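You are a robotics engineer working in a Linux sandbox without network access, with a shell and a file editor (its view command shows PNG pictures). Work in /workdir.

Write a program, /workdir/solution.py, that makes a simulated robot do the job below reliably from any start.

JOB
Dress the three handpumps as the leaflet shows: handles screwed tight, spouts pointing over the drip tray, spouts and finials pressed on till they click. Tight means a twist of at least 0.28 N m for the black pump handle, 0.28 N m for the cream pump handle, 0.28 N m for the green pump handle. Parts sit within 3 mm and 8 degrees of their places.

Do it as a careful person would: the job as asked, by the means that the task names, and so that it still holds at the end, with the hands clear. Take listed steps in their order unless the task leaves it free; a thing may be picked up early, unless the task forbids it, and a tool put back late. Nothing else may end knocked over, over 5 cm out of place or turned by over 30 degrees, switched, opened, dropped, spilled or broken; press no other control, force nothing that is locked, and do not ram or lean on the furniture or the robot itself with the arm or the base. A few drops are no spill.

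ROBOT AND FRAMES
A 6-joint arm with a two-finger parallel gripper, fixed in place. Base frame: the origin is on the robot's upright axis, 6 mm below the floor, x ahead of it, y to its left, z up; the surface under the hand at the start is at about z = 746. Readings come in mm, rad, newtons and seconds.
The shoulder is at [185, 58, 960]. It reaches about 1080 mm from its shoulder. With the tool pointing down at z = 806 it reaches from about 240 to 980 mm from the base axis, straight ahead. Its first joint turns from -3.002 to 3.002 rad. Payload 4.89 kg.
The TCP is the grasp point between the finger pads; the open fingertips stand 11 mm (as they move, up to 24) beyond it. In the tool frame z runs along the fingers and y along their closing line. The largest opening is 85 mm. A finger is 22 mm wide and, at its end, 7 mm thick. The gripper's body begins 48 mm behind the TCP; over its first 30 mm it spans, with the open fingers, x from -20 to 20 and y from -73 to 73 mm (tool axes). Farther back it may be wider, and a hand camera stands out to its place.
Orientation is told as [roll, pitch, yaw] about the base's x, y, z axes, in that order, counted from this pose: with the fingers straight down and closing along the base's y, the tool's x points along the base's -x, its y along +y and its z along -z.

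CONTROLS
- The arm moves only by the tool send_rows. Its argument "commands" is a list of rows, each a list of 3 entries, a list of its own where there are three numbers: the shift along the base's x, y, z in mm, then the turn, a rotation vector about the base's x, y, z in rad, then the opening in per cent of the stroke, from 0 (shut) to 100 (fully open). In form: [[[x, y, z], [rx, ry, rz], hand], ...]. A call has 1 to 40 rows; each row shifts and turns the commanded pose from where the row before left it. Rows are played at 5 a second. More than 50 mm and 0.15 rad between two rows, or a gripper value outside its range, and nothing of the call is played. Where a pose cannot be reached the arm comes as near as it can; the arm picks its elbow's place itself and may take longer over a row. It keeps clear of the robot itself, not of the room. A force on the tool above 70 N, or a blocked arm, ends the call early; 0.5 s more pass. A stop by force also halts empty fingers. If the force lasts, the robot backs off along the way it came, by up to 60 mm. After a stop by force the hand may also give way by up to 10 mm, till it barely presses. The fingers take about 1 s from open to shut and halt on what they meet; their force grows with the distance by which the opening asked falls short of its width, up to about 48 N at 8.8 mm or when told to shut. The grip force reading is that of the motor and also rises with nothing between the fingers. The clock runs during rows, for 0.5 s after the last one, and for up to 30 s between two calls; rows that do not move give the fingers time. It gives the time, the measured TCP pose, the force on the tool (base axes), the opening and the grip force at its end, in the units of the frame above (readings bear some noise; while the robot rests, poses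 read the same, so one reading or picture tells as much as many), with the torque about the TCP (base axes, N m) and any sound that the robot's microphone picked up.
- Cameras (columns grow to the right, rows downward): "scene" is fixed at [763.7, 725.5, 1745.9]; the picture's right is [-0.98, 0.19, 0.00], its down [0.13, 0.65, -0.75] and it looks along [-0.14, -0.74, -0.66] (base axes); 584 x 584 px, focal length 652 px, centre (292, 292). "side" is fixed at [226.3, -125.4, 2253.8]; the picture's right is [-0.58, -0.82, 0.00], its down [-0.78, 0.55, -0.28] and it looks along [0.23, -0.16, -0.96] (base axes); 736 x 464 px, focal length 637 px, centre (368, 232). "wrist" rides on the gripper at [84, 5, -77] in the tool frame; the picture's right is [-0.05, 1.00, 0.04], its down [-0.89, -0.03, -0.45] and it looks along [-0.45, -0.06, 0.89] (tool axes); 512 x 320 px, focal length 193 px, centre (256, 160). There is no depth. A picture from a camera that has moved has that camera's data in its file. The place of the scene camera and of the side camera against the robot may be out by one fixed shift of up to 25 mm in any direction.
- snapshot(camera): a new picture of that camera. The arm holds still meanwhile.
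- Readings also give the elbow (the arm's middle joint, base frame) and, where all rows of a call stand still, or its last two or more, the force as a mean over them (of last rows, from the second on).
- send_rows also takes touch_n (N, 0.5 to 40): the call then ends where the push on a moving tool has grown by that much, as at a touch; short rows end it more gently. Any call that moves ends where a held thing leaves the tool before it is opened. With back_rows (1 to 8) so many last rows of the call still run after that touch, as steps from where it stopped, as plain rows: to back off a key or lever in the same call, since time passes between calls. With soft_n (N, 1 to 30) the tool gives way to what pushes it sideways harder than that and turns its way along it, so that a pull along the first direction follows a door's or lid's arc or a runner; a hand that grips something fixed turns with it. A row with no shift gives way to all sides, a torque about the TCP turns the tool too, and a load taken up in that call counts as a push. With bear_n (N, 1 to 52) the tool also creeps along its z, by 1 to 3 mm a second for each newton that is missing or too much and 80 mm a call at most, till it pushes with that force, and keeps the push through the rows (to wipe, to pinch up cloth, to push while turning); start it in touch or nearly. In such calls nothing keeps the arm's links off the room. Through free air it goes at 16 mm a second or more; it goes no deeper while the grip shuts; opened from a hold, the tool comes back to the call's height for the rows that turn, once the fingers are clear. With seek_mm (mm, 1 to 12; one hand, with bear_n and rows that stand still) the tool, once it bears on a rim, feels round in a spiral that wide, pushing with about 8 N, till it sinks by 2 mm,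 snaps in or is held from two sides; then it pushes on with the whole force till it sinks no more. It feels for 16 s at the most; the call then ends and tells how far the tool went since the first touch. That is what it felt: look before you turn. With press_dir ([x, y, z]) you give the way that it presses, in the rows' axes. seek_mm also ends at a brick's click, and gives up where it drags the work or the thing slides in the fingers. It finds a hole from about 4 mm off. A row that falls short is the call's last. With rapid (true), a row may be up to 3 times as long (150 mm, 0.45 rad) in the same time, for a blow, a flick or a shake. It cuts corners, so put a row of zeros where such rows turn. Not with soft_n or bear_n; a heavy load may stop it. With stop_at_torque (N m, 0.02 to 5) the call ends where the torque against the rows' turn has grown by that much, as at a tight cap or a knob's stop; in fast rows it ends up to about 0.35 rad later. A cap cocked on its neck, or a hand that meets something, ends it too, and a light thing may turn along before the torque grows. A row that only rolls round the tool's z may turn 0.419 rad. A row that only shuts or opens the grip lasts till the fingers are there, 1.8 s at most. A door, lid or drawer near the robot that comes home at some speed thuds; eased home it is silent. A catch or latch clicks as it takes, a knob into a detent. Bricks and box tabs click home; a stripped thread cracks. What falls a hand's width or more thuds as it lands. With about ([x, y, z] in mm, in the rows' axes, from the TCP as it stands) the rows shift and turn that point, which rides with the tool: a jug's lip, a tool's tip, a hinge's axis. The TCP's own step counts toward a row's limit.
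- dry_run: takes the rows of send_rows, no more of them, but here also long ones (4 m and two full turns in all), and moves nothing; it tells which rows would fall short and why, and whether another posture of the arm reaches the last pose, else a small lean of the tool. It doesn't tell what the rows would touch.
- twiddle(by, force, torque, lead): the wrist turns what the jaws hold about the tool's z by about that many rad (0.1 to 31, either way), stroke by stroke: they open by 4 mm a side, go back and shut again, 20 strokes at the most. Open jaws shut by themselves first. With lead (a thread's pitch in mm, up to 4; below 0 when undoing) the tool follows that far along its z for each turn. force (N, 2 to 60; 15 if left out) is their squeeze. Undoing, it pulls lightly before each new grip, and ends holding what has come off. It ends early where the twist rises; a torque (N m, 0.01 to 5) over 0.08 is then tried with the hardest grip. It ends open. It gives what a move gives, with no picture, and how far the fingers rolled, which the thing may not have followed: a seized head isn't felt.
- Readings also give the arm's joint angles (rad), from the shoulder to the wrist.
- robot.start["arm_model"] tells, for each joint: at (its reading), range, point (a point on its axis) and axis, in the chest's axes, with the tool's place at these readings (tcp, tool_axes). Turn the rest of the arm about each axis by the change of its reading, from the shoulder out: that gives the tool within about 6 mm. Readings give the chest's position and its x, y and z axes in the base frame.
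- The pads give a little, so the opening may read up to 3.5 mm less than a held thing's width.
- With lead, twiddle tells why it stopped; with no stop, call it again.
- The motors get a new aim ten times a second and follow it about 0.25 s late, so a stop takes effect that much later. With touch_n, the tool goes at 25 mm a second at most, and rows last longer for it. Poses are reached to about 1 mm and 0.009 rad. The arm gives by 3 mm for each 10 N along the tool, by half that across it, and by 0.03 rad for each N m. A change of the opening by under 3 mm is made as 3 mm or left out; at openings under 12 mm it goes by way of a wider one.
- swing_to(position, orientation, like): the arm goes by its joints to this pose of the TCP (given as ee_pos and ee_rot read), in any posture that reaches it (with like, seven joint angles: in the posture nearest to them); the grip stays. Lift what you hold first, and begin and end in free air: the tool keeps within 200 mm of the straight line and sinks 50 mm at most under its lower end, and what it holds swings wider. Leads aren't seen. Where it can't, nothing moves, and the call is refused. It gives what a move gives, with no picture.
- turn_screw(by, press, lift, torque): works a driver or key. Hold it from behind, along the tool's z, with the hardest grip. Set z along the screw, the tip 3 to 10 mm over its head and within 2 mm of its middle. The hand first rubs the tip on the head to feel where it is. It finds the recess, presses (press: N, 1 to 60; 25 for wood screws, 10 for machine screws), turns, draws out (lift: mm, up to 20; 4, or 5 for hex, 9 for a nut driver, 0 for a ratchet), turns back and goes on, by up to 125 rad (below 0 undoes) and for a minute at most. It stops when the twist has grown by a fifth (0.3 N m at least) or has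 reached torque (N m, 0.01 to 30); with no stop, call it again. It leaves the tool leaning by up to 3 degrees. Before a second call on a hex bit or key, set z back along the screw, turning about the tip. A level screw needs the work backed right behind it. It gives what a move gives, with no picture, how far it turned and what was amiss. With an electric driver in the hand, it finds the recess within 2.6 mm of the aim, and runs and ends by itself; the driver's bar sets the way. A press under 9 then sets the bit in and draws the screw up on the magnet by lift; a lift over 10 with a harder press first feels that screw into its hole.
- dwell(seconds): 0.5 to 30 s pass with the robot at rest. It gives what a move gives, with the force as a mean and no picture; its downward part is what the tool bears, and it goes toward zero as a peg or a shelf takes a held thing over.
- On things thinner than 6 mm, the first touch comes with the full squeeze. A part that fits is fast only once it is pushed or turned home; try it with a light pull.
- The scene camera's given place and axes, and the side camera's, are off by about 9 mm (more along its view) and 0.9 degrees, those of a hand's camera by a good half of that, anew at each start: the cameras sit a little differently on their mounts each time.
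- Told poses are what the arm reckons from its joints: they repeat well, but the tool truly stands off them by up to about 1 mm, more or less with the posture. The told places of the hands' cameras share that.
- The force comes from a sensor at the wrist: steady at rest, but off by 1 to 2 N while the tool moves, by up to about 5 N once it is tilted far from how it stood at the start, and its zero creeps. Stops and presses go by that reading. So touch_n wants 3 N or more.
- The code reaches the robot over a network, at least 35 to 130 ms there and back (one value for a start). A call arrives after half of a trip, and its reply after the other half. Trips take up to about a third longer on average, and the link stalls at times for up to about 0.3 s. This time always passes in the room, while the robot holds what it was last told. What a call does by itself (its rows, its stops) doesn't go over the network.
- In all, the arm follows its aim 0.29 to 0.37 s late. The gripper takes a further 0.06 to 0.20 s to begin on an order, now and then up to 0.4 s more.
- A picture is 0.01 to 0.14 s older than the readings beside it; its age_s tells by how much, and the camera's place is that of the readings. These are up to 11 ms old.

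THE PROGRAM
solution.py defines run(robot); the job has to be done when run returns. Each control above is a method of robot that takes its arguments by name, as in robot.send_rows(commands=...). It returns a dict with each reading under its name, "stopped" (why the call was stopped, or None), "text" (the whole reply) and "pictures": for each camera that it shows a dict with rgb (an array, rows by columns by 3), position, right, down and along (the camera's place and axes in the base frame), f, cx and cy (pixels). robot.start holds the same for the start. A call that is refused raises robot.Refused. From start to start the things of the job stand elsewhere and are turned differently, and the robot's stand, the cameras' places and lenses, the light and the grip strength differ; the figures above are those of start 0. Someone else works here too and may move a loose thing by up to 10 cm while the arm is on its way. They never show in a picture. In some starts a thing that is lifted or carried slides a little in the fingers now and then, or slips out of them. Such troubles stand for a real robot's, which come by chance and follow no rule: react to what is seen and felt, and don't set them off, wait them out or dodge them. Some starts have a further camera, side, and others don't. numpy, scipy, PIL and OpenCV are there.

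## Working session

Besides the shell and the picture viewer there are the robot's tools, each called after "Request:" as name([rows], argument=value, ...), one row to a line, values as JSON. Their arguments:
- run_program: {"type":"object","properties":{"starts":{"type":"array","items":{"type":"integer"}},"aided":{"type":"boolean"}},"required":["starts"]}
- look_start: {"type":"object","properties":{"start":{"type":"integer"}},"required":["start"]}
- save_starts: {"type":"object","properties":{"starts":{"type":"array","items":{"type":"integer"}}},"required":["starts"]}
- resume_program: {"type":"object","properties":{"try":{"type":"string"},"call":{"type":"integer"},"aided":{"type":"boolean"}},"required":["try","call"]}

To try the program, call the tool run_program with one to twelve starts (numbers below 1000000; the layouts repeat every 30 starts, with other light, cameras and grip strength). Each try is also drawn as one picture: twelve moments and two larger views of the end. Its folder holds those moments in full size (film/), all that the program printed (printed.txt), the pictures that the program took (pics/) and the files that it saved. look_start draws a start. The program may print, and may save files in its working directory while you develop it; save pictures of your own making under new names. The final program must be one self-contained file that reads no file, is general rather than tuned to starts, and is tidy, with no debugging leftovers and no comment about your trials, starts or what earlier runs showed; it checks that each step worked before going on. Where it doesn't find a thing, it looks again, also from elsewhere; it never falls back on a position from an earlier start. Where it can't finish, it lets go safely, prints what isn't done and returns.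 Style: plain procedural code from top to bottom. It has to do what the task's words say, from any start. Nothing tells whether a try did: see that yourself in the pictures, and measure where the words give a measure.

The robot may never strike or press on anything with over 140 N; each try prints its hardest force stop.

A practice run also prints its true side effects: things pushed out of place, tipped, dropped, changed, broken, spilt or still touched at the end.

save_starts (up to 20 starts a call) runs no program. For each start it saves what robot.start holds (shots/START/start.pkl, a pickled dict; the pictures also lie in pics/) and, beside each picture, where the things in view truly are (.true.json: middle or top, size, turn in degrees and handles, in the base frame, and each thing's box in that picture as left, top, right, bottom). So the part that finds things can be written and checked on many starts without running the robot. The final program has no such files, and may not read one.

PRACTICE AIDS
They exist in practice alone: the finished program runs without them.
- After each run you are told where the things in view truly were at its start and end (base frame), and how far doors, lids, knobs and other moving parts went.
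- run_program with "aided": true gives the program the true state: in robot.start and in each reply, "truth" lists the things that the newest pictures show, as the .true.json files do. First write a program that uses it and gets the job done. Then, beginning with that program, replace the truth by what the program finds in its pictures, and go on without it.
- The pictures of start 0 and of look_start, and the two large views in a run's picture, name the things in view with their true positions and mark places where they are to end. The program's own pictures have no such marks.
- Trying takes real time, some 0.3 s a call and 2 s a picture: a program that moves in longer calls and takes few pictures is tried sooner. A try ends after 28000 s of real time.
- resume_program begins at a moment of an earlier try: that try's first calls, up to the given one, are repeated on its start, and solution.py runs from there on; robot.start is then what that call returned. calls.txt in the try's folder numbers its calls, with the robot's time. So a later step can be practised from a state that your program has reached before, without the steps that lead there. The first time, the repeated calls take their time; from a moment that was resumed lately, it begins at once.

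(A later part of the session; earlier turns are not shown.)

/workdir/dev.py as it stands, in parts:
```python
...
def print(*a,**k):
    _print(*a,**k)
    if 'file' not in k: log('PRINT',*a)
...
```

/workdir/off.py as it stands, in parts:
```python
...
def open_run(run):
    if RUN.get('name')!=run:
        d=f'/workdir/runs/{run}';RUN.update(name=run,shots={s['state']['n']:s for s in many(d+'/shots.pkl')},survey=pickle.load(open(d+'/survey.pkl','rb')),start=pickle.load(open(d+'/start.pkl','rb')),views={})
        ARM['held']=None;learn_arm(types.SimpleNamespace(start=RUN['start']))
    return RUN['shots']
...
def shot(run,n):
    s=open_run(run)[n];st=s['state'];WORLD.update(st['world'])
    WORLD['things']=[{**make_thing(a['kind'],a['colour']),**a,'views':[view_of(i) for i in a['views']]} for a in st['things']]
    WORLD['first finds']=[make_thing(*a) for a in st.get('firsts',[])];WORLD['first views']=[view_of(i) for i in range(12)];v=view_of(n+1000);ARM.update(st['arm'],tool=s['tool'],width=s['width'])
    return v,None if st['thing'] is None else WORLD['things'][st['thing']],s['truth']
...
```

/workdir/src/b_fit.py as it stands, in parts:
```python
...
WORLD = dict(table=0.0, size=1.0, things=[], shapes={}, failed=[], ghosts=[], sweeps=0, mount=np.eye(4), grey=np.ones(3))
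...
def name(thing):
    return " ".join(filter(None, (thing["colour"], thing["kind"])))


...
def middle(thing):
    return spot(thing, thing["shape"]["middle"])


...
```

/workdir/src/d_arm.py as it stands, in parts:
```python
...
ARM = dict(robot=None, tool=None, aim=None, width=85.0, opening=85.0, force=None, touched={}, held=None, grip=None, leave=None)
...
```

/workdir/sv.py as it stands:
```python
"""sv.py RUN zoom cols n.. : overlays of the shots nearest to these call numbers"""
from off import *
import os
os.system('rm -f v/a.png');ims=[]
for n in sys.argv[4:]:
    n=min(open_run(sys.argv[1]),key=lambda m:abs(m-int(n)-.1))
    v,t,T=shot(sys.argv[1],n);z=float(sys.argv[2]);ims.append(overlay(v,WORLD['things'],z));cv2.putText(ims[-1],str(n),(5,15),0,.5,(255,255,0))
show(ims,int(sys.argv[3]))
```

```bash
cd /workdir && cat src/g_plan.py
```

```text
# ---------------------------------------------------------------- choosing grips and moves

# Where a part can be held: the point between the pads, the closing line (None: any line across the part's axis),
# the width there, how far the fingertips pass the point, and a cost.
HOLDS = dict(
    tray=[((x, y, 14), Y, 2, 5, abs(x) / 10) for x in (0, -40, 40, -80, 80) for y in (-28, 28)],
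    grid=[((x, 0, 23), X, 12, 5, 0) for x in (-55, 55)] + [((x, 0, 8), Y, 48, 4, 3 + abs(x) / 10) for x in (0, -90, 90)],
    spout=[((0, 0, 38), None, 10, 0, 0), ((0, 0, 90), None, 10, 14, 10), ((0, 0, 135), X, 10, 16, 14)]
    + [((0, y, z), None, 10, 6, cost) for y, z, cost in ((0, 56, 14), (0, 88, 15), (0, 120, 18), (62, 108, 24))],
    collar=[((0, 0, 5), None, 54, 2.5, 0)],
    clip=[((x, -35.5, 52), Y, 3.6, 10, abs(x) / 8) for x in (0, -16, 16)]
    + [((0, 0, 9), X, 25.4, 5, 6), ((0, -35.5, 50), X, 66, 12, 8), ((0, 0, 14), X, 25.4, 3, 14)],
    ferrule=[((0, 0, 14), None, 25.6, 6, 0), ((0, 0, 21), None, 25.6, 4, 4), ((0, 0, 14), Z, 27.7, 6, 8)],
    finial=[((0, 0, 8), None, 24.6, 4.5, 0), ((0, 0, 13), None, 24.6, 4, 14)],
    handle=[((0, 0, z), None, width, 10, cost)
            for z, width, cost in ((110, 37, 0), (90, 34, 2), (126, 38, 2), (65, 29, 5), (35, 25, 10), (11, 25.6, 20), (168, 8.6, 25))])
LEDGES = dict(tray=2, grid=15, spout=36)
LEANS = (0, 12, -12, 24, -24, 33, -33, 39, -39, 45, -45, 51, -51, 58, -58, 70, -70)
SPINS = np.arange(24) * np.pi / 12
NO_PLAN = dict(cost=np.inf, later=np.inf)


def loose_parts():
    return [thing for thing in things_of(*HOLDS) if thing["pose"] is not None and not thing.get("mounted")]


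def lowest(tool, width):
    return carry(tool, hand_corners(width))[..., 2].min()


def lean_cost(tool):
    return 2 * (np.arccos(min(-tool[2, 2], 1)) / (30 * DEG)) ** 2


def grips(thing, holds):
    """All ways to take a part as it lies, the best ones first."""
    rot, found = thing["pose"][:3, :3], []
    level = rot[:, 0] if abs(rot[2, 2]) > 0.9 else unit(np.cross(Z, rot[:, 2]))
    around = [(turn(rot[:, 2] * k * np.pi / 24) @ level, k % 2) for k in range(48)]
    for hold in holds:
        point, line, width, depth, cost = hold
        at, width, ledge = spot(thing, point), width * size(thing), LEDGES.get(thing["kind"], 0)
        floor = spot(thing, Z * ledge * (point[2] > ledge))[2] if upright(thing) else WORLD["table"]
        lines = around if line is None else [(rot @ line, 0), (-rot @ line, 0)]
        for (y, odd), lean in itertools.product([(y, odd) for y, odd in lines if abs(y[2]) < 0.55], LEANS):
            z = turn(y * lean * DEG) @ unit(y * y[2] - Z)
            x = np.cross(y, z)
            short = max(floor + 2 + 11 * abs(x[2]) + (width / 2 + 7) * abs(y[2]) - at[2] - depth * z[2], 0)
            aside = np.sign(x[2]) * min(short / (abs(x[2]) + 1e-6), 8) * (abs(x[2]) > 0.1)
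            lift = short - aside * x[2]
            tool = pose(at + z * (depth - fingertip(width)) + x * aside + Z * lift, np.stack([x, y, z], 1))
            grip = inverse(tool) @ thing["pose"]
            if lift < (6 if upright(thing) else min(depth - 2.5, 6)) and z[2] < -0.3:
                total = cost + 8 * odd + lift / 2 + lean_cost(tool) + 10 * abs(y[2]) + 8 * (grip[0, 3] < -45)
                found.append(dict(thing=thing, hold=hold, tool=tool, grip=grip, width=width, cost=total))
    return sorted(found, key=lambda plan: plan["cost"])


def backed_off(tool, thing, share=1.0):
    """Where the open hand goes first when it leaves a part: up, or from a spout backward, as a finger may be under its arch."""
    return shifted(tool, 45 * share * (-tool[:3, 2] if thing["kind"] == "spout" else Z))


def squeeze(tool, opening, grip, thing, scene):
    """The cost of lowering the open hand round a part: the tighter the more; infinite if it cannot be done."""
    if tool[2, 2] > -0.3 or not reachable(tool, 0.4) or lowest(tool, opening) < WORLD["table"] + 1.5:
        return np.inf
    own, cloud = carry(tool @ grip, thing["shape"]["skin"] * size(thing)), scene["cloud"]
    near = (np.abs(cloud - carry(tool, -90 * Z))[:, :2].max(1) < 165) | (cloud[:, 2] > posture(tool)[2][1:, 2].min() - 90)
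    others, gaps = cloud[near], np.inf
    cloud, least = np.vstack([own, others]), np.repeat([1.5, 2.5], [2, 9])
    if thing is ARM["held"]:
        least = np.minimum(least, hand_gaps(tool, opening, own) - 1)
    for way in (2, 14, 28, 45, 70, 100, 135, 175, 225):
        at = shifted(backed_off(tool, thing, min(way / 45, 1)), Z * max(way - 45, 0))
        gaps = np.minimum(gaps, hand_gaps(at, opening, cloud[cloud[:, 2] > at[2, 3] - 90]))
        if thing["kind"] == "spout":
            gaps = np.minimum(gaps, hand_gaps(shifted(tool, Z * way), opening, others[others[:, 2] > at[2, 3] - 90]))
        if (gaps < least).any():
            return np.inf
    top = overhead(tool, np.vstack([hand_points(opening), carry(inverse(tool), thinned(own, 300))]), scene)
    over = at_height(backed_off(tool, thing), max(top[2, 3], tool[2, 3] + own[:, 2].max() + 25 - lowest(tool, opening)))
    if not reachable(top, 0.2) or not reachable(over, 0.2):
        return np.inf
    strain = max(40 - posture(top)[1], 0) / 10 + (0 if reachable(tool) and reachable(top, 0.5) and reachable(over, 0.5) else 15)
    failures = sum(((tool * other)[:3, 1:3].sum(0) > 0.985) @ [0.7, 0.3] for other in WORLD["failed"] if distance(tool, other) < 12)
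    return 12 * (np.maximum(1 - gaps / 8, 0) ** 2).sum() + strain + 3 * failures ** 2


def best_opening(tool, plan, plays, scene):
    """The cost of the tool's pose and the opening that goes with it; less play between the pads and the part costs more."""
    best = (np.inf, 85)
    for play in plays:
        opening = min(plan["width"] + 2 * play, 85)
        best = min(best, (squeeze(tool, opening, plan["grip"], plan["thing"], scene), opening))
        if best[0] < 3:
            break
    return best


def best_goal(plan, goals, scene, known):
    """The plan completed by the best of the goal poses. Known holds the tool poses that were judged before."""
    best = dict(plan, cost=np.inf)
    for goal in goals:
        tool = goal @ inverse(plan["grip"])
        key = (round(plan["width"]), *np.round(tool[:3] * [30, 30, 30, 0.7]).ravel())
        if key not in known:
            known[key] = best_opening(tool, plan, (8, 4), scene)
        cost = plan["cost"] + known[key][0] + lean_cost(tool)
        if cost < best["cost"]:
            best = dict(plan, goal=goal, release=known[key][1], cost=cost)
    return best


def best_plan(thing, goals, others, holds=None):
    """The cheapest way to take a part from among the others and, if goals are given, to bring it to one of them."""
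    best, scene, known = NO_PLAN, scenery(others), {}
    for plan in grips(thing, holds or HOLDS[thing["kind"]]):
        if plan["cost"] >= best["cost"] - 0.5:
            break
        cost, plan["opening"] = best_opening(plan["tool"], plan, (9, 4.5), scene)
        plan["cost"] += cost
        if goals and plan["cost"] < best["cost"]:
            plan = best_goal(plan, goals, scene, known)
        if plan["cost"] < best["cost"]:
            best = plan
    return best


def covered(thing):
    """Whether another loose part lies on this one."""
    lifted = np.vstack([thinned(skin(thing), 400) + Z * rise for rise in (10, 25)])
    return any(depth_in(other, lifted).max() > 3 for other in loose_parts()
               if other is not thing and np.linalg.norm(middle(other) - middle(thing)) < 250)


def seat_poses(seat):
    """The poses that come to the same thing at a seat."""
    spins = SPINS if seat["kind"] in ROUND else (0, np.pi) if seat["kind"] in ("tray", "grid") else (0,)
    return [rolled(seat["pose"], spin) for spin in spins]


def free_places(thing, rests, others):
    """Lists of poses at which a part could rest on the table, well clear of the others; the best place first."""
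    room = np.zeros((520, 520), np.uint8)
    cv2.fillConvexPoly(room, np.int32(cells(WORLD["border"]))[::-1].T.copy(), 1)
    room = cv2.dilate(room, np.ones((7, 7)))
    room[cells(np.vstack([skin(other) for other in others]))] = 0
    room = 5 * cv2.distanceTransform(room, cv2.DIST_L2, 5)
    grid = np.mgrid[-300:1000:15, -1000:1000:15, 0:1].reshape(3, -1).T
    grid = grid[(np.abs(radius_of(grid) - 620) < 230) & (room[cells(grid)] > 30)]
    rests = [pose(rot=turn(Z * spin)) @ rest for rest in rests for spin in SPINS]
    rims = [thinned(skin(dict(thing, pose=rest)), 100) for rest in rests]
    clear = np.array([np.min([room[cells(grid + point)] for point in rim], axis=0) for rim in rims]).clip(0, 55)
    merit = clear.max(0) - 0.02 * np.linalg.norm((grid - middle(thing))[:, :2], axis=1) - 0.05 * np.abs(radius_of(grid) - 620)
    for _ in range(8):
        k = merit.argmax()
        merit[np.linalg.norm(grid - grid[k], axis=1) < 70] = -999
        yield [shifted(rest, grid[k]) for rest, gap in zip(rests, clear[:, k]) if gap > max(20, 0.6 * clear[:, k].max())]


def free_holes(spout):
    """Lists of poses in which a spout could stand for the time being, one for each empty socket and cup."""
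    others = cKDTree(scenery(neighbours(spout))["cloud"])
    for foot in spout_holes(*things_of("plinth", "spout rack")):
        stands = [dict(spout, pose=pose(foot, turn(Z * spin))) for spin in SPINS]
        if np.hypot(*(foot - spout["pose"][:3, 3])[:2]) > 20:
            yield [stand["pose"] for stand in stands if others.query(skin(stand)[skin(stand)[:, 2] > foot[2] + 40])[0].min() > 12]


def parking_places(thing, rests, seats):
    """Lists of poses in which a part could be left. Spouts go into holes if they can; a held tray or grid goes back to where it lay."""
    holes = free_holes(thing) if thing["kind"] == "spout" else []
    back = [[thing["lay"]]] if thing is ARM["held"] and thing["kind"] in ("tray", "grid") else []
    return filter(None, itertools.chain(holes, back, free_places(thing, rests, neighbours(ARM["held"]) + seats)))


def set_down_rests(thing):
    """How a part is best put on the table, where handles and spouts lie and all else stands; failing that, as it lay."""
    as_it_lay = resting(thing, turn_between(pose(), thing["lay" if thing is ARM["held"] else "pose"]) / DEG)
    if thing["kind"] == "handle":
        return [rolled(resting(thing, (87, 0, 0)), np.pi / 2 - heading(thing["pose"][2, :2]))], [as_it_lay]
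    tilts = [(0, 90, 0), (0, -90, 0), (-55, 0, 0)] if thing["kind"] == "spout" else [(0, 0, 0)]
    return [resting(thing, tilt) for tilt in tilts], [as_it_lay]


def fixtures():
    return [thing for thing in neighbours(None) if thing["kind"] not in HOLDS or thing.get("mounted")]


def last_seat(thing, seats):
    return max(k for k, seat in enumerate(seats) if seat["shape"] is thing["shape"])


def seats_before(thing, seats):
    """The seats that are still empty, but will be filled when the last part like this one is fetched."""
    return [seat for seat in seats[:last_seat(thing, seats)] if "part" not in seat]


def plan_aside(thing, seats):
    """A plan that puts a part on a free place, from which it can well be brought to its seat."""
    if covered(thing) or best_plan(thing, None, neighbours(thing))["cost"] == np.inf:
        return NO_PLAN
    options = []
    for rests in set_down_rests(thing):
        for goals in parking_places(thing, rests, seats):
            if thing["kind"] == "handle":
                goals = sorted(goals, key=lambda goal: goal[:3, 2] @ (goal[:3, 3] - ARM["base"]))[:len(goals) // 4 + 1]
            plan = best_plan(thing, goals, neighbours(thing))
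            if plan["cost"] < np.inf:
                parked, ends = dict(thing, pose=plan["goal"]), seat_poses(seats[last_seat(thing, seats)])
                filled = [seat for seat in seats_before(thing, seats) if gap_between(seat, parked) > 3]
                plan["later"] = best_plan(parked, ends, fixtures() + filled)["cost"]
                options.append((plan["later"] + plan["cost"] / 4, plan))
                if min(map(first, options)) < 14 + 3 * len(options):
                    break
        if options:
            return min(options, key=first)[1]
    return NO_PLAN


def gap_between(a, b):
    return cKDTree(skin(a)[:, :2]).query(thinned(skin(b), 500)[:, :2])[0].min()


def with_room(thing, goals, plan, seats, depth):
    """The plan for a part or, where that saves enough, a plan that first sets aside a loose part that hems it in."""
    free = best_plan(thing, goals, fixtures()) if depth and plan["cost"] > 14 else plan
    for other in sorted(loose_parts(), key=lambda other: gap_between(thing, other)) if free["cost"] + 12 < plan["cost"] else []:
        tight = squeeze(free["tool"], free["opening"], free["grip"], thing, scenery([other])) == np.inf
        if other is not thing and (tight or covered(thing) and gap_between(thing, other) < 3):
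            clearing = with_room(other, None, plan_aside(other, seats), seats, depth - 1)
            if clearing["cost"] + free["cost"] + 12 < plan["cost"]:
                return clearing
    return plan


def in_the_way(thing, seats):
    """Whether a part lies on the plinth, or could hardly be taken any more when its turn comes."""
    if thing["kind"] == "handle" and gap_between(things_of("plinth")[0], thing) < 3:
        return True
    if any(gap_between(seat, thing) < 3 for seat in seats_before(thing, seats) if seat["shape"] is not thing["shape"]):
        return True
    later = best_plan(thing, None, fixtures() + seats_before(thing, seats))["cost"]
    return later > 12 and later > best_plan(thing, None, fixtures())["cost"] + 8


def propped_handles():
    """The handles that lie on something, and may hide a part."""
    return [thing for thing in loose_parts() if thing["kind"] == "handle" and middle(thing)[2] > WORLD["table"] + 21 * size(thing)]


def next_move(seat, seats):
    """The next move toward filling a seat: the part to its seat or to where it can be gripped better, or some part out of the way."""
    for thing in loose_parts():
        if thing.get("approved") is not thing["pose"]:
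            if in_the_way(thing, seats):
                plan = with_room(thing, None, plan_aside(thing, seats), seats, 2)
                if plan["cost"] < np.inf:
                    return plan
            thing["approved"] = thing["pose"]
    parts, goals = [thing for thing in loose_parts() if thing["shape"] is seat["shape"]], seat_poses(seat)
    parts = [thing for thing in parts if gap_between(seat, thing) < 3] or parts
    plans = [NO_PLAN] + [best_plan(thing, goals, neighbours(thing)) for thing in parts if not covered(thing)]
    best = dict(min(plans, key=lambda plan: plan["cost"]), seat=seat)
    if best["cost"] < np.inf:
        best = with_room(best["thing"], goals, best, seats, 2)
        aside = plan_aside(best["thing"], seats) if "seat" in best and best["cost"] > 20 else NO_PLAN
        return aside if aside["cost"] + aside["later"] + 8 < best["cost"] else best
    for thing in parts or propped_handles():
        plans.append(with_room(thing, None, plan_aside(thing, seats), seats, 2))
    return min(plans, key=lambda plan: plan["cost"])
```

```bash
cd /workdir && export OMP_NUM_THREADS=1 OPENBLAS_NUM_THREADS=1; python3 sv.py 041_start89 1.5 2 136 144 147 149; python3 - <<'E'
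from off import *
for n in (136,144,147):
    v,t,T=shot('041_start89',n)
    print(n,ARM['tool'][:3,3],[ (q['centre'],q.get('tilt')) for q in T if 'spout' in q['name']])
E
```

```text
136 [609.9  95.4 828. ] [([633.0, 119.0, 848.0], 2)]
144 [608.5  94.4 861.2] [([634.0, 119.0, 860.0], 2)]
147 [358.9 596.2 902.9] [([384.0, 622.0, 900.0], 4)]
```

View /workdir/v/a.png

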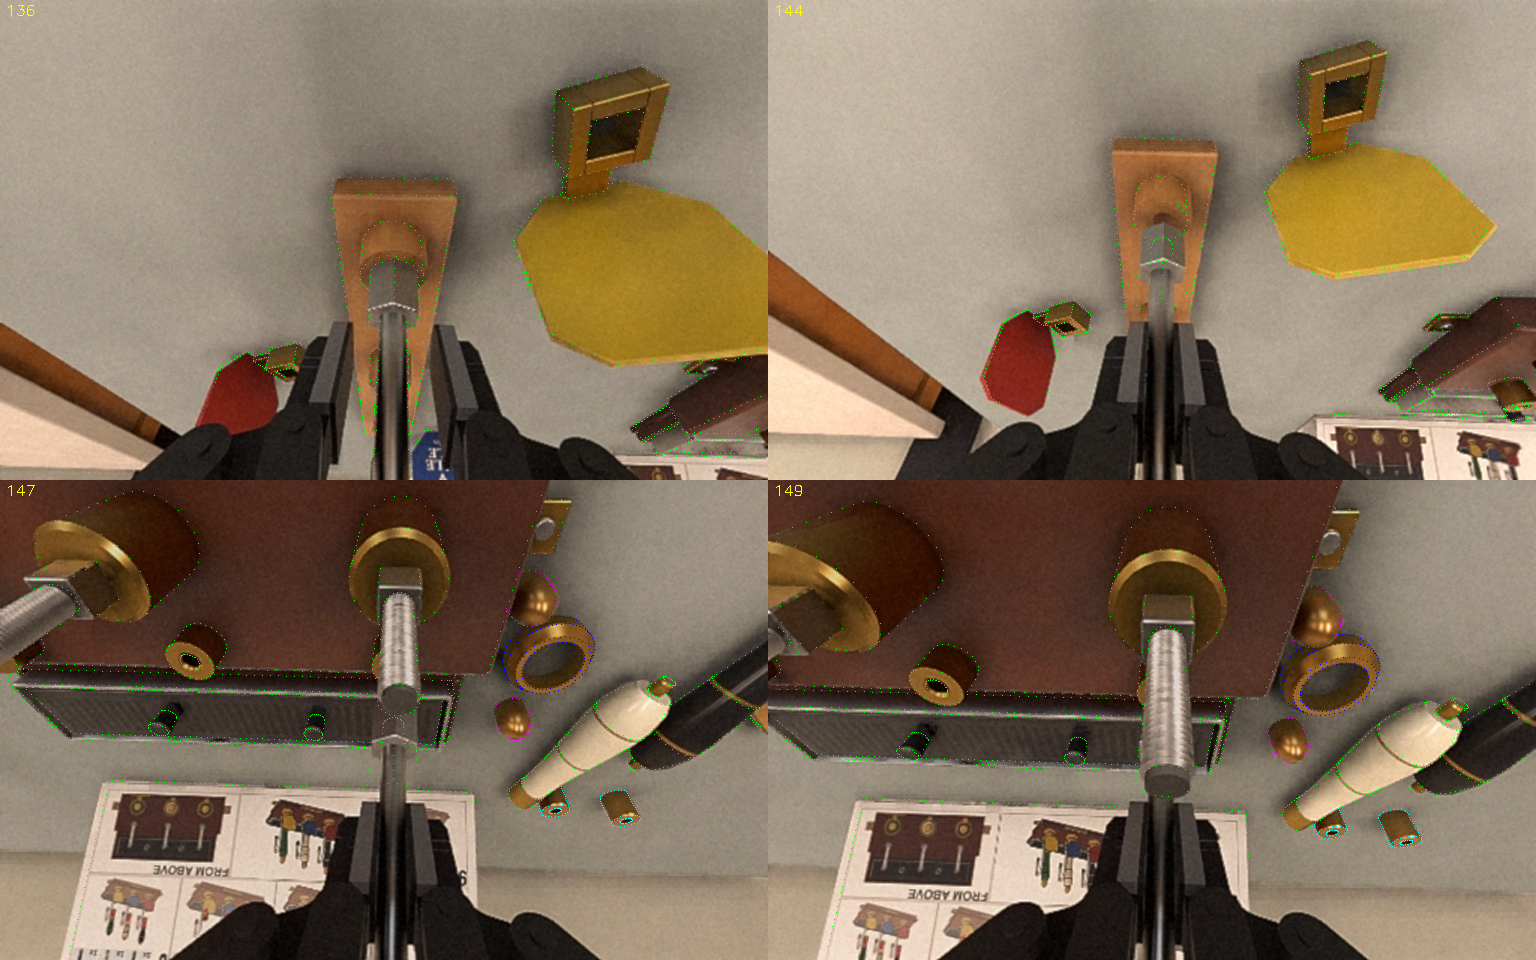

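```bash
cd /workdir && export OMP_NUM_THREADS=1 OPENBLAS_NUM_THREADS=1; cat > t35.py <<'E'
from off import *
S=open_run('041_start87')
print([n for n in S if 260<n<320])
for n in (271,):
    v,t,T=shot('041_start87',n)
    for t in WORLD['things']: print(name(t),None if t['pose'] is None else middle(t).round(),round(float(t.get('score',0)),2))
E
python3 t35.py; python3 sv.py 041_start87 1.2 2 271 275 279 452; cat src/c_find.py
```

```text
[268, 271, 273, 275, 277, 279, 281, 283, 285, 287, 289, 291, 293, 295, 297, 299, 301, 303, 305, 307, 309, 311, 313]
plinth [ 606. -520.  809.] 0.0
leaflet [ 717. -744.  867.] 0.0
spout rack [ 190. -796.  761.] 0.46
peg board [ 977. -274.  760.] 0.38
tray [ 645. -565.  761.] 1.0
grid [ 645. -565.  769.] 1.0
spout [ 702. -469.  856.] 1.0
collar [ 721. -280.  753.] 0.49
ferrule [ 518. -446.  759.] 0.51
finial [ 404. -474.  759.] 0.69
spout [ 622. -538.  856.] 1.0
collar [ 608. -255.  753.] 0.47
ferrule [ 832. -137.  759.] 0.51
finial [ 803. -393.  759.] 0.56
spout [ 236. -896.  839.] 0.51
collar [ 566. -184.  753.] 0.46
ferrule [ 210. -610.  759.] 0.66
finial [  120. -1044.   759.] 0.31
red clip [ 289. -671.  781.] 0.41
blue clip [ 230. -527.  781.] 0.41
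yellow clip [ 366. -806.  781.] 0.51
black handle [ 829. -263.  761.] 0.51
cream handle [ 674. -155.  762.] 0.44
green handle [1073. -233.  761.] 0.36


# ---------------------------------------------------------------- finding things

CELL = 3.0


def first(entry):
    return entry[0]


def make_chart(views, low, high):
    """A grid over a part of the table, on which the pictures are laid at one height after another."""
    return dict(views=views, low=np.array(low, float), shape=tuple(((np.array(high) - low) / CELL).astype(int)), layers={}, images={})


def laid_flat(chart, view, image, height):
    back = inverse(camera(view))
    lens = np.array([[view["f"], 0, view["centre"][0]], [0, view["f"], view["centre"][1]], [0, 0, 1]])
    warp = lens @ np.c_[back[:3, :2] * CELL, carry(back, [*chart["low"], height])]
    return cv2.warpPerspective(image, warp, chart["shape"], flags=cv2.INTER_LINEAR | cv2.WARP_INVERSE_MAP)


def layer(chart, height, paint):
    """What the pictures agree on at a height: a paint's likeness or, with no paint, the edges' doubled direction."""
    if (height, paint) not in chart["layers"]:
        total, weights = 0, np.float32(0.1)
        for k, view in enumerate(chart["views"]):
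            eye = camera(view)
            if (k, paint) not in chart["images"]:
                image = likeness(view["rgb"], paint) if paint else view["rgb"]
                chart["images"][k, paint] = cv2.GaussianBlur(image, (0, 0), 0.3 * CELL * view["f"] / (eye[2, 3] - WORLD["table"]))
            if k not in chart["images"]:
                rays = np.dstack([(np.indices(view["free"].shape)[::-1].transpose(1, 2, 0) - view["centre"]) / view["f"], 1 + 0 * view["free"]])
                chart["images"][k] = view["free"] * np.maximum(-unit(rays) @ eye[2, :3], 0).astype(np.float32) ** 4
            flat, weight = (laid_flat(chart, view, chart["images"][key], height) for key in ((k, paint), k))
            if not paint:
                gx, gy = gradients(flat)
                flat = np.stack([gx * gx - gy * gy, 2 * gx * gy]) @ np.ones(3, np.float32)
                flat /= np.hypot(*flat) + 0.06 ** 2
            total, weights = total + flat * weight, weights + weight
        chart["layers"][height, paint] = total / weights
    return chart["layers"][height, paint]


def resting(thing, tilt, lift=0):
    """The thing's pose when it rests with this tilt (a rotation vector in degrees), with its middle over the origin."""
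    rot = turn(np.array(tilt) * DEG)
    centre, low = rot @ thing["shape"]["middle"], (thing["shape"]["corners"] @ rot[2]).min()
    return pose(Z * (WORLD["table"] + lift) - np.r_[centre[:2], low] * size(thing), rot)


def candidates(chart, thing, rest, spins, count):
    """The places and turns at which a resting thing suits the chart best, as (merit, pose)."""
    model, shape, above = dict(thing, pose=rest), thing["shape"], np.array([20, 10, 9000])
    edges, low = shape["edges"][contour(model, above)], skin(model)[:, 2].min()
    edges = edges[~hidden_by(model, above, spot(model, edges[:, :3])) & (np.abs(unit(edges[:, 3:6]) @ rest[2, :3]) < 0.4)]
    edges = thinned(edges[spot(model, edges[:, :3])[:, 2] < low + 90], 70)
    index = thinned(np.flatnonzero((skin(model)[:, 2] < low + 60) & ~hidden_by(model, above, skin(model))), 40)
    points = spot(model, np.vstack([edges[:, :3], shape["inner"][index]]))
    heights = 6 * np.round(points[:, 2] / 6)
    layers = [layer(chart, h, paint) for h, paint in zip(heights, [None] * len(edges) + list(shape["paint"][index]))]
    columns, rows = chart["shape"]
    best, best_spin = np.zeros((2, rows, columns), np.float32)
    for spin in spins:
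        steps = np.round(points @ turn(Z * spin).T / CELL).astype(int)
        doubled = 2 * (heading(rest[:3, :3] @ edges[:, 3:6].T) + spin)
        sums = np.zeros((2, rows * columns), np.float32)
        for k, shift in enumerate(np.clip(steps[:, 1] * columns + steps[:, 0], 1 - rows * columns, rows * columns - 1)):
            target, source = (slice(max(s, 0), rows * columns + min(s, 0)) for s in (-shift, shift))
            if k < len(edges):
                sums[0, target] -= np.float32([np.cos(doubled[k]), np.sin(doubled[k])]) @ layers[k].reshape(2, -1)[:, source]
            else:
                sums[1, target] += layers[k].ravel()[source]
        merit = (sums[0] * sums[1] / max(len(edges) * len(index), 1)).reshape(rows, columns)
        best_spin[merit > best] = spin
        best = np.maximum(best, merit)
    found = []
    for _ in range(count):
        row, column = np.unravel_index(best.argmax(), best.shape)
        found.append((best[row, column], pose([*(chart["low"] + CELL * np.array([column, row])), 0], turn(Z * best_spin[row, column])) @ rest))
        cv2.circle(best, (int(column), int(row)), 5, 0, -1)
    return found


def best_views(views, at, count):
    """The pictures that show a place most closely."""
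    around = at + np.array(list(itertools.product((-20, 0, 20), repeat=3)))
    worth = [len(in_sight(view, around, [])) / np.linalg.norm(camera(view)[:3, 3] - at) ** 2 for view in views]
    return [views[k] for k in np.argsort(worth)[::-1][:count] if worth[k] > 0]


def chart_round(views, at, reach):
    return make_chart(views, at[:2] - reach, at[:2] + reach)


def whole_chart(views):
    eyes = np.array([camera(view)[:2, 3] for view in views])
    return make_chart(views, eyes.min(0) - 420, eyes.max(0) + 420)


def find_plinth(plinth, out, back):
    """Find the plinth, the table's height and the common size in two rows of pictures taken with the hand facing opposite ways."""
    rest, views = resting(plinth, (0, 0, 0)), out + back
    rough = candidates(whole_chart(out), plinth, rest, np.arange(0, 360, 3) * DEG, 1)[0][1]
    at, spins = rough[:3, 3], heading(rough[:3, 0]) + np.arange(-5, 6) * DEG
    chart, tried = chart_round(out, at, 270), []
    for table, scale in itertools.product(WORLD["table"] + np.arange(-24, 25, 6), np.arange(0.88, 1.13, 0.02)):
        WORLD.update(table=table, size=scale)
        tried.append((*candidates(chart, plinth, resting(plinth, (0, 0, 0)), spins, 1)[0], table, scale))
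    _, going, WORLD["table"], WORLD["size"] = max(tried, key=first)
    coming = candidates(chart_round(back, at, 270), plinth, resting(plinth, (0, 0, 0)), spins, 1)[0][1]
    error = np.clip((coming - going)[:3, 3] / 2, -15, 15)
    WORLD["mount"] = pose(error @ camera(best_views(out, at, 1)[0])[:3, :3])
    plinth["pose"] = shifted(going, error)
    calibrate([plinth], views, (6, 5, 5, 4, 4, 3, 3, 5, 4, 3, 2, 2, 1.5))


def take_best(thing, guesses, views):
    thing.update(max(guesses, key=lambda guess: edge_match(guess, views)))


def find_leaflet(leaflet, plinth, views):
    """The leaflet stands behind the plinth: find its foot, then one side, then the other."""
    chart, spins = chart_round(views, spot(plinth, (0, 380, 0)), 400), heading(plinth["pose"][:3, 0]) + np.arange(-25, 26) * DEG
    leaflet["size"] = 0.9
    foot = candidates(chart, leaflet, resting(leaflet, (0, 0, 0)), spins, 1)[0][1]
    guess = dict(leaflet, pose=foot)
    views = [view for view in views if len(outline(guess, view, [])) > 10]
    fit(guess, views, (0, 5, 0, 0, 0, 2), frame=foot)
    take_best(guess, [dict(guess, pose=guess["pose"] @ pose(X * d)) for d in range(-150, 151, 3)], views)
    settle(guess, views)
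    half = leaflet["shape"]["corners"][:, 0].max()
    take_best(leaflet, [dict(guess, size=0.9 + d, pose=guess["pose"] @ pose(X * side * half * d))
                        for side in (-1, 1) for d in np.arange(-0.15, 0.15, 0.005)], views)


def standing_spout(spout, foot, views):
    """How a spout is turned that stands in a hole at this place, as (merit, pose)."""
    near = best_views(views, foot + Z * 80, 5)
    guesses = [dict(spout, pose=pose(foot, turn(Z * spin))) for spin in np.arange(0, 360, 6) * DEG]
    guesses = sorted(guesses, key=lambda guess: -edge_match(guess, near, 4))[:6]
    for guess in guesses:
        fit(guess, near, (1, 1, 1, 3, 3, 6), frame=pose(foot + Z * 9))
    return max(((edge_match(guess, near), guess["pose"]) for guess in guesses), key=first)


def cups(rack):
    return spot(rack, [(x, 0, 14) for x in PUMPS])


def spout_holes(plinth, rack):
    return [*spot(plinth, [(x, 55, 31) for x in PUMPS])] + ([] if rack["pose"] is None else [*cups(rack)])


def find_spouts(spouts, rack, views):
    """The spouts stand in the rack's cups: see which way round the rack stands, and how each spout is turned."""
    options = []
    for at in (rack["pose"], turned(rack["pose"], Z * np.pi, middle(rack))):
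        rack["pose"] = at
        settle(rack, best_views(views, middle(rack), 5))
        found = [standing_spout(spouts[0], foot, views) for foot in cups(rack)]
        options.append((sum(map(first, found)), rack["pose"], found))
    _, rack["pose"], found = max(options, key=first)
    for spout, (merit, at) in zip(spouts, found):
        spout.update(pose=at if merit > 0.35 else None, score=merit)


def overlaps(thing):
    """Whether the thing would lie inside another one."""
    points = spot(thing, thinned(thing["shape"]["inner"], 150))
    near = [t for t in neighbours(thing) if np.linalg.norm(middle(t) - middle(thing)) < t["shape"]["radius"] + thing["shape"]["radius"]]
    return any((depth_in(t, points) > 0).mean() > 0.12 for t in near)


def upright(thing):
    return thing["pose"][2, 2] > 0.97


def settle(thing, views, reaches=(4, 3, 2, 2, 1.5)):
    """Fit a thing at rest: one that stands on the table can only slide and turn."""
    spin = 0 if thing["kind"] in ROUND else 5
    standing = abs(thing["pose"][2, 2]) > 0.9999 and abs(spot(thing, thing["shape"]["corners"])[:, 2].min() - WORLD["table"]) < 0.5
    fit(thing, views, (5, 5, 0, 0, 0, spin) if standing else (5, 5, 5, 4, 4, spin), reaches, pose(middle(thing), thing["pose"][:3, :3]))
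    sunk = WORLD["table"] - 1.5 - spot(thing, thing["shape"]["corners"])[:, 2].min()
    thing.update(pose=shifted(thing["pose"], Z * max(sunk, 0)), views=views)


# The tilts in which things can rest; the first one is the usual one.
TILTS = dict(handle=[(87, 0, 0), (0, 0, 0)], ferrule=[(0, 0, 0), (90, 0, 0)], finial=[(0, 0, 0), (93, 0, 0)],
             collar=[(0, 0, 0), (90, 0, 0), (180, 0, 0)], clip=[(0, 0, 0), (90, 0, 0), (-129, 0, 0)], spout=[(0, 90, 0), (0, -90, 0)])
ROUND = ("collar", "ferrule", "finial", "handle")


def rests_of(thing, disorder):
    """How a thing may rest, on the table or on other things: as usual (0), also on other faces (1), or aslant (2)."""
    tilts = TILTS.get(thing["kind"], [(0, 0, 0)])
    if disorder == 0:
        return [resting(thing, tilts[0], lift) for lift in ((0, 12) if thing["kind"] == "handle" else (0,))]
    if disorder == 2:
        counts = {a: 1 if thing["kind"] in ROUND else round(14 * np.sin(a * DEG)) for a in range(20, 170 if thing["kind"] in TILTS else 30, 20)}
        tilts = [a * turn(Z * 2 * np.pi * k / count) @ X for a, count in counts.items() for k in range(count)]
    rests = [resting(thing, tilt, lift) for tilt in tilts for lift in ((0, 12, 26) if disorder == 1 else (2, 18))]
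    return [rest for rest in rests if middle(dict(thing, pose=rest))[2] < WORLD["table"] + 90]


def exposure(thing):
    """The share of a thing that no other thing hides from above."""
    points = thinned(skin(thing), 100)
    return 1 - np.any([hidden_by(other, points[0] + 9000 * Z, points) for other in neighbours(thing)], axis=0).mean()


def offers(things, chart, disorder):
    """The free places that a chart offers for those of the things that are missing."""
    things, guesses = [thing for thing in things if thing["pose"] is None], []
    for thing in {id(t["shape"]): t for t in things}.values():
        for k, rest in enumerate(rests_of(thing, disorder)):
            step = 7 if thing["kind"] in ROUND and abs(rest[2, 2]) > 0.99 else min(6 / thing["shape"]["radius"], 0.3)
            places = candidates(chart, thing, rest, np.arange(0, 2 * np.pi, step), 60)
            free = (guess for guess in (dict(thing, pose=at) for merit, at in places if merit > 0.02) if not overlaps(guess))
            for guess in itertools.islice(free, len(things) + (4, 4, 1)[disorder]):
                if disorder == 2:
                    settle(guess, best_views(chart["views"], middle(guess), 4), (8, 7, 6, 5))
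                guesses.append(dict(guess, prior=min(0.3 + exposure(guess), 0.85 if k or disorder == 2 else 1)))
    return guesses


def assign(things, guesses, views, least):
    """Give each missing thing the best of the guessed places.

    A place counts less if a faint find there came to nothing, or if it looked much the same when the thing still lay elsewhere.
    """
    guesses = [dict(guess) for guess in guesses if any(t["pose"] is None and t["shape"] is guess["shape"] for t in things)]
    for guess in guesses:
        settle(guess, best_views(views, middle(guess), 6))
        ghosts = min(sum(np.linalg.norm((middle(guess) - at) * [1, 1, 4]) < 20 for at in WORLD["ghosts"]), 3)
        moved = "last" in guess and all(t["shape"] is not guess["shape"] or np.linalg.norm(middle(t) - middle(guess)) > 25 for t in WORLD["first finds"])
        before = match(guess, best_views(WORLD["first views"], middle(guess), 5)) if moved and guess["prior"] <= 1 else 0
        guess["score"] = (match(guess, guess["views"]) - 0.6 * max(before - 0.12, 0)) * guess["prior"] * 0.8 ** ghosts
    for guess in sorted(guesses, key=lambda guess: -guess["score"]):
        wanting = [t for t in things if t["pose"] is None and t["shape"] is guess["shape"]]
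        if wanting and guess["score"] > least and not overlaps(guess):
            wanting[0].update(pose=guess["pose"], views=guess["views"], score=guess["score"])
```

View /workdir/v/a.png

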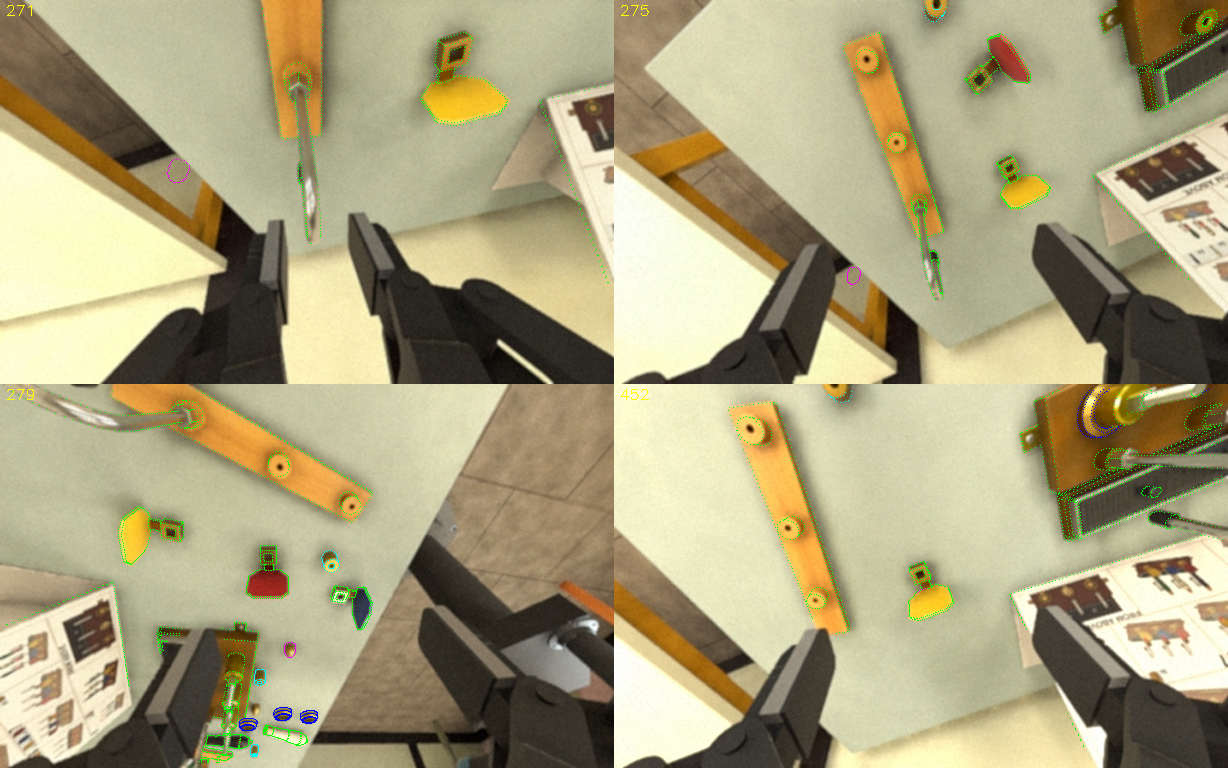

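```bash
cd /workdir && export OMP_NUM_THREADS=1 OPENBLAS_NUM_THREADS=1; python3 sv.py 041_start87 1.5 2 291 293 305 307; cat src/b_fit.py; grep -n "PAINTS" -A14 src/a_shapes.py | head -40
```

```text
# ---------------------------------------------------------------- fitting outlines to pictures

WORLD = dict(table=0.0, size=1.0, things=[], shapes={}, failed=[], ghosts=[], sweeps=0, mount=np.eye(4), grey=np.ones(3))

# The logarithms of red over green, of green over blue and of the brightness; then how widely each of them varies.
PAINTS = dict(brass=(0.25, 0.85, 4.5, 0.14, 0.4, 0.9), wood=(0.42, 0.6, 4.8, 0.13, 0.25, 0.5),
              varnish=(0.45, 0.15, 4.1, 0.25, 0.2, 0.5), steel=(0, 0, 5.0, 0.08, 0.1, 0.7), paper=(0, 0, 5.45, 0.08, 0.1, 0.2),
              black=(0, 0, 3.8, 0.1, 0.12, 0.55), cream=(0.02, 0.1, 5.3, 0.06, 0.08, 0.3), green=(-0.7, 0.45, 4.2, 0.35, 0.3, 0.7),
              red=(1.0, 0, 4.2, 0.35, 0.3, 0.7), blue=(-0.4, -0.6, 4.2, 0.3, 0.3, 0.7), yellow=(0.15, 1.1, 4.7, 0.15, 0.4, 0.6))


def make_thing(kind, colour=None, at=None):
    if (kind, colour) not in WORLD["shapes"]:
        WORLD["shapes"][kind, colour] = make_shape(kind, colour)
    return dict(kind=kind, colour=colour, shape=WORLD["shapes"][kind, colour], pose=at, views=[],
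                felt=False, clicked=False, presses=0, doubts=0)


def name(thing):
    return " ".join(filter(None, (thing["colour"], thing["kind"])))


def size(thing):
    """All things but the leaflet are larger or smaller by one common factor."""
    return thing.get("size", WORLD["size"])


def spot(thing, points):
    """Points of a thing's nominal shape in the base frame."""
    return carry(thing["pose"], np.asarray(points) * size(thing))


def middle(thing):
    return spot(thing, thing["shape"]["middle"])


def skin(thing):
    return spot(thing, thing["shape"]["skin"])


def neighbours(thing):
    return [t for t in WORLD["things"] if t is not thing and t["pose"] is not None]


def depth_in(thing, points):
    """How deep the points lie in a thing; below zero outside it."""
    shape = thing["shape"]
    local = carry(inverse(thing["pose"]), points) / size(thing)
    return -np.maximum.reduceat(shape["planes"][:, :3] @ local.T + shape["planes"][:, 3:], shape["first"]).min(0)


def camera(view):
    return view["told"] @ WORLD["mount"]


def project(view, points):
    """Pixels and depths of points."""
    local = carry(inverse(camera(view)), points)
    return local[..., :2] * (view["f"] / np.maximum(local[..., 2:], 1.0)) + view["centre"], local[..., 2]


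def sample(image, pixels):
    """Values of an image at a grid of pixels; zero outside."""
    return cv2.remap(image, np.clip(pixels, -9, 9999).astype(np.float32), None, cv2.INTER_LINEAR)


def gradients(rgb):
    """Slopes of brightness and of two hues, relative to the light there."""
    mixed = rgb @ np.array([[0.3, 0.9, -0.55], [0.55, 0, 1.1], [0.15, -0.9, -0.55]], np.float32)
    mixed = cv2.GaussianBlur(mixed, (0, 0), 0.6)
    light = 8 * (cv2.blur(mixed[..., 0], (19, 19))[..., None] + 30)
    return cv2.Sobel(mixed, -1, 1, 0) / light, cv2.Sobel(mixed, -1, 0, 1) / light


def make_view(picture):
    axes = Rotation.from_matrix(np.stack([picture["right"], picture["down"], picture["along"]], 1)).as_matrix()
    rgb = np.asarray(picture["rgb"], np.float32)
    return dict(rgb=rgb, slopes=gradients(rgb), told=pose(picture["position"], axes), f=picture["f"],
                centre=np.array([picture["cx"], picture["cy"]]) - 0.5,
                free=np.pad(np.ones(np.array(rgb.shape[:2]) - 8, np.float32), 4))


def likeness(rgb, paint):
    """How well colours suit a paint, from 0 to 1."""
    if paint == "hole":
        return 1 - likeness(rgb, "brass")
    tones = np.log(rgb / WORLD["grey"] + 8) @ np.array([[1, 0, 1 / 3], [-1, 1, 1 / 3], [0, -1, 1 / 3]])
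    off = (((tones - PAINTS[paint][:3]) / PAINTS[paint][3:]) ** 2).sum(-1)
    return (1 / (1 + (off / 4) ** 3)).astype(np.float32)


def hidden_by(thing, eye, points):
    """Which points the thing hides from the eye."""
    back, shape = inverse(thing["pose"]), thing["shape"]
    eye, points = carry(back, eye) / size(thing), carry(back, points) / size(thing)
    normals = shape["planes"][:, :3]
    rate = normals @ (points - eye).T.astype(np.float32) + np.float32(1e-6)
    t = -(normals @ eye + shape["planes"][:, 3] + 0.3).astype(np.float32)[:, None] / rate
    enter = np.maximum.reduceat(np.where(rate < 0, t, 0), shape["first"])
    leave = np.minimum.reduceat(np.where(rate > 0, t, 1), shape["first"])
    return (np.maximum(enter, 0) < np.minimum(leave, 1)).any(0)


def in_sight(view, points, things):
    """Indices of the points that a picture shows, with these things in the way."""
    eye = camera(view)[:3, 3]
    pixels, depth = project(view, points)
    index = np.flatnonzero((sample(view["free"], pixels[None])[0] > 0.99) & (depth > 10))
    rays = unit(points - eye)
    for thing in things:
        to = middle(thing) - eye
        near = index[to @ to - (rays[index] @ to) ** 2 < (thing["shape"]["radius"] * size(thing)) ** 2]
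        if len(near):
            index = np.setdiff1d(index, near[hidden_by(thing, eye, points[near])], assume_unique=True)
    return index


def contour(thing, eye):
    """Indices of the edge samples that bound the thing, or are creases, as seen from the eye."""
    edges = thing["shape"]["edges"]
    sight = carry(inverse(thing["pose"]), eye) / size(thing) - edges[:, :3]
    a, b = (sight * edges[:, 6:9]).sum(1) > 0, (sight * edges[:, 9:12]).sum(1) > 0
    return np.flatnonzero((a != b) | (a & b & (edges[:, 12] > 0)))


def outline(thing, view, others):
    """Indices of the thing's edge samples that a picture should show."""
    index = contour(thing, camera(view)[:3, 3])
    return index[in_sight(view, spot(thing, thing["shape"]["edges"][index, :3]), [thing] + others)]


def edge_offsets(thing, view, index, reach):
    """For outline samples: the points, how their pixels move with them, the way to the nearest edge, its clarity, their weight.

    Close to the camera a millimetre counts as one pixel, as the shapes are no truer than that.
    """
    edges = thing["shape"]["edges"][index]
    points = spot(thing, edges[:, :3])
    pixels, depth = project(view, points)
    zoom = np.clip(view["f"] / depth, 1, 3)[:, None]
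    along = project(view, spot(thing, edges[:, :3] + edges[:, 3:6]))[0] - pixels
    normal = unit(along)[:, ::-1] * [1, -1]
    steps = np.arange(-int(2 * reach) - 2, int(2 * reach) + 3) / 2
    gx, gy = (sample(image, pixels[:, None] + steps[:, None] * (normal * zoom)[:, None]) for image in view["slopes"])
    nx, ny = normal[:, 0, None, None].astype(np.float32), normal[:, 1, None, None].astype(np.float32)
    across = np.linalg.norm(gx * nx + gy * ny, axis=2)
    clear = np.maximum(across - np.linalg.norm(gx * ny - gy * nx, axis=2), 0)
    peak = (across[:, 1:-1] >= across[:, :-2]) & (across[:, 1:-1] > across[:, 2:])
    merit = peak * np.sqrt(clear[:, 1:-1]) * np.exp(-(steps[1:-1] / reach) ** 2)
    rows, best = np.arange(len(index)), merit.argmax(1) + 1
    low, top, high = across[rows, best - 1], across[rows, best], across[rows, best + 1]
    offset = steps[best] + np.clip(0.25 * (high - low) / np.maximum(2 * top - low - high, 1e-6), -0.3, 0.3)
    clarity = clear[rows, best] ** 2 * peak[rows, best - 1]
    slant = -(normal * (pixels - view["centre"])).sum(1)
    slope = (np.c_[normal * view["f"], slant] / depth[:, None] / zoom) @ camera(view)[:3, :3].T
    return points, slope, offset, clarity / (clarity + 0.04 ** 2), np.minimum(np.linalg.norm(along / zoom ** 2, axis=1), 3)


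def robust_step(jacobian, offset, weight, scale, sigma, so_far):
    """A least-squares step that discounts outliers and stays within about sigma of where the fit began."""
    step = np.zeros(len(sigma))
    for _ in range(4):
        w = weight / (1 + ((offset - jacobian @ step) / scale) ** 2)
        step = np.linalg.solve(jacobian.T @ (jacobian * w[:, None]) + np.diag(sigma ** -2),
                               jacobian.T @ (w * offset) - so_far / sigma ** 2)
    return step


def fit(thing, views, slack, reaches=(5, 4, 3, 2, 1.5), frame=None):
    """Move a thing till its outline lies on the pictures' edges. Slack is (mm, mm, mm, deg, deg, deg) in the frame's axes."""
    frame = pose(middle(thing)) if frame is None else frame
    axes, centre, begin = frame[:3, :3], frame[:3, 3], thing["pose"]
    sigma, moved = np.maximum(slack, 1e-3) * [1, 1, 1, DEG, DEG, DEG], np.zeros(6)
    for n, reach in enumerate(reaches):
        if n % 3 == 0:
            shown = [(view, outline(thing, view, neighbours(thing))) for view in views]
        found = [edge_offsets(thing, view, index, reach) for view, index in shown if len(index) > 4]
        if not found:
            return
        points, slope, offset, clarity, length = (np.concatenate(a) for a in zip(*found))
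        jacobian = np.c_[slope @ axes, np.cross(points - centre - axes @ moved[:3], slope) @ axes]
        moved += robust_step(jacobian, offset, clarity * length / reach, reach / 3, sigma, moved)
        thing["pose"] = shifted(turned(begin, axes @ moved[3:], centre), axes @ moved[:3])


def calibrate(things, views, reaches):
    """Fit the camera's seat on the hand, the table's height, the common size and the places of standing things together."""
    sigma = np.array([4, 4, 10, 0.008, 0.008, 0.008, 10, 0.05] + [10, 10, 0.1] * len(things))
    for reach in reaches:
        rows = []
        for (k, thing), view in itertools.product(enumerate(things), views):
            index, eye = outline(thing, view, neighbours(thing)), camera(view)
            if len(index) > 4:
                points, slope, offset, clarity, length = edge_offsets(thing, view, index, reach)
                arm, own = points - thing["pose"][:3, 3], np.zeros((len(index), 3 * len(things)))
                own[:, 3 * k:3 * k + 3] = np.c_[slope[:, :2], np.cross(arm, slope)[:, 2]]
                rows.append(np.c_[offset, clarity * length / reach, -slope @ eye[:3, :3], np.cross(slope, points - eye[:3, 3]) @ eye[:3, :3],
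                                  slope[:, 2], (slope * arm).sum(1), own])
        rows = np.vstack(rows)
        so_far = np.r_[WORLD["mount"][:3, 3], turn_between(pose(), WORLD["mount"]), np.zeros(len(sigma) - 6)]
        step = robust_step(rows[:, 2:], rows[:, 0], rows[:, 1] / 50, reach / 3, sigma, so_far)
        WORLD.update(mount=WORLD["mount"] @ pose(step[:3], turn(step[3:6])), table=WORLD["table"] + step[6], size=WORLD["size"] * (1 + step[7]))
        for thing, (dx, dy, spin) in zip(things, step[8:].reshape(-1, 3)):
            thing["pose"] = shifted(turned(thing["pose"], Z * spin, thing["pose"][:3, 3]), [dx, dy, step[6]])


def thinned(rows, count):
    """An even choice of at most so many rows."""
    return rows[np.unique((np.arange(count) * 0.618034 % 1 * len(rows)).astype(int))] if len(rows) > count else rows


def edge_match(thing, views, reach=2, unseen=0.0):
    """The share of the thing's outline that lies on an edge; it tends to the last argument where little of it is in sight."""
    good = total = 0.0
    for view in views:
        index = outline(thing, view, neighbours(thing))
        if len(index) > 4:
            _, _, offset, clarity, length = edge_offsets(thing, view, index, reach)
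            good += (length * clarity * np.exp(-(offset / (0.6 * reach)) ** 2)).sum()
            total += length.sum()
    return (good + 25 * unseen) / (total + 25)


def paint_match(thing, views, unseen=0.0):
    """The share of the thing's surface that has the right colour."""
    shape, good, total = thing["shape"], 0.0, 0
    chosen = thinned(np.arange(len(shape["skin"])), 200)
    for view in views:
        index = chosen[in_sight(view, spot(thing, shape["skin"][chosen]), [thing] + neighbours(thing))]
        for paint in set(shape["paint"][index]):
            points = spot(thing, shape["inner"][index[shape["paint"][index] == paint]])
            good += likeness(sample(view["rgb"], project(view, points)[0][None]), paint).sum()
        total += len(index)
    return (good + 5 * unseen) / (total + 5)


def bore_match(thing, views):
    """Ferrules and finials have much the same outline, but only a ferrule is dark in the middle of its top."""
    if thing["kind"] not in ("ferrule", "finial"):
        return 1
    points, shades = spot(thing, np.vstack([28 * Z, lathe(None, [(8.5, 21)])[1][::3]])), []
    for view in views:
        facing = unit(camera(view)[:3, 3] - points[0]) @ thing["pose"][:3, 2]
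        if facing > 0.65 and len(in_sight(view, points, neighbours(thing))) == len(points):
            light = sample(view["rgb"], project(view, points)[0][None])[0].sum(1) + 1
            shades.append(light[0] / np.median(light[1:]))
    return np.interp(np.median(shades or [0.55]), (0.37, 0.55, 0.82), (1, 1, 0.5) if thing["kind"] == "ferrule" else (0.5, 1, 1))


def match(thing, views, reach=2):
    return edge_match(thing, views, reach) * np.sqrt(paint_match(thing, views)) * bore_match(thing, views)


def support(thing, views):
    """How well pictures bear out a place that the thing is believed to have. What they do not show does not speak against it."""
    return edge_match(thing, views, 3, 0.6) * (0.6 + 0.4 * paint_match(thing, views, 0.6)) * bore_match(thing, views)
```

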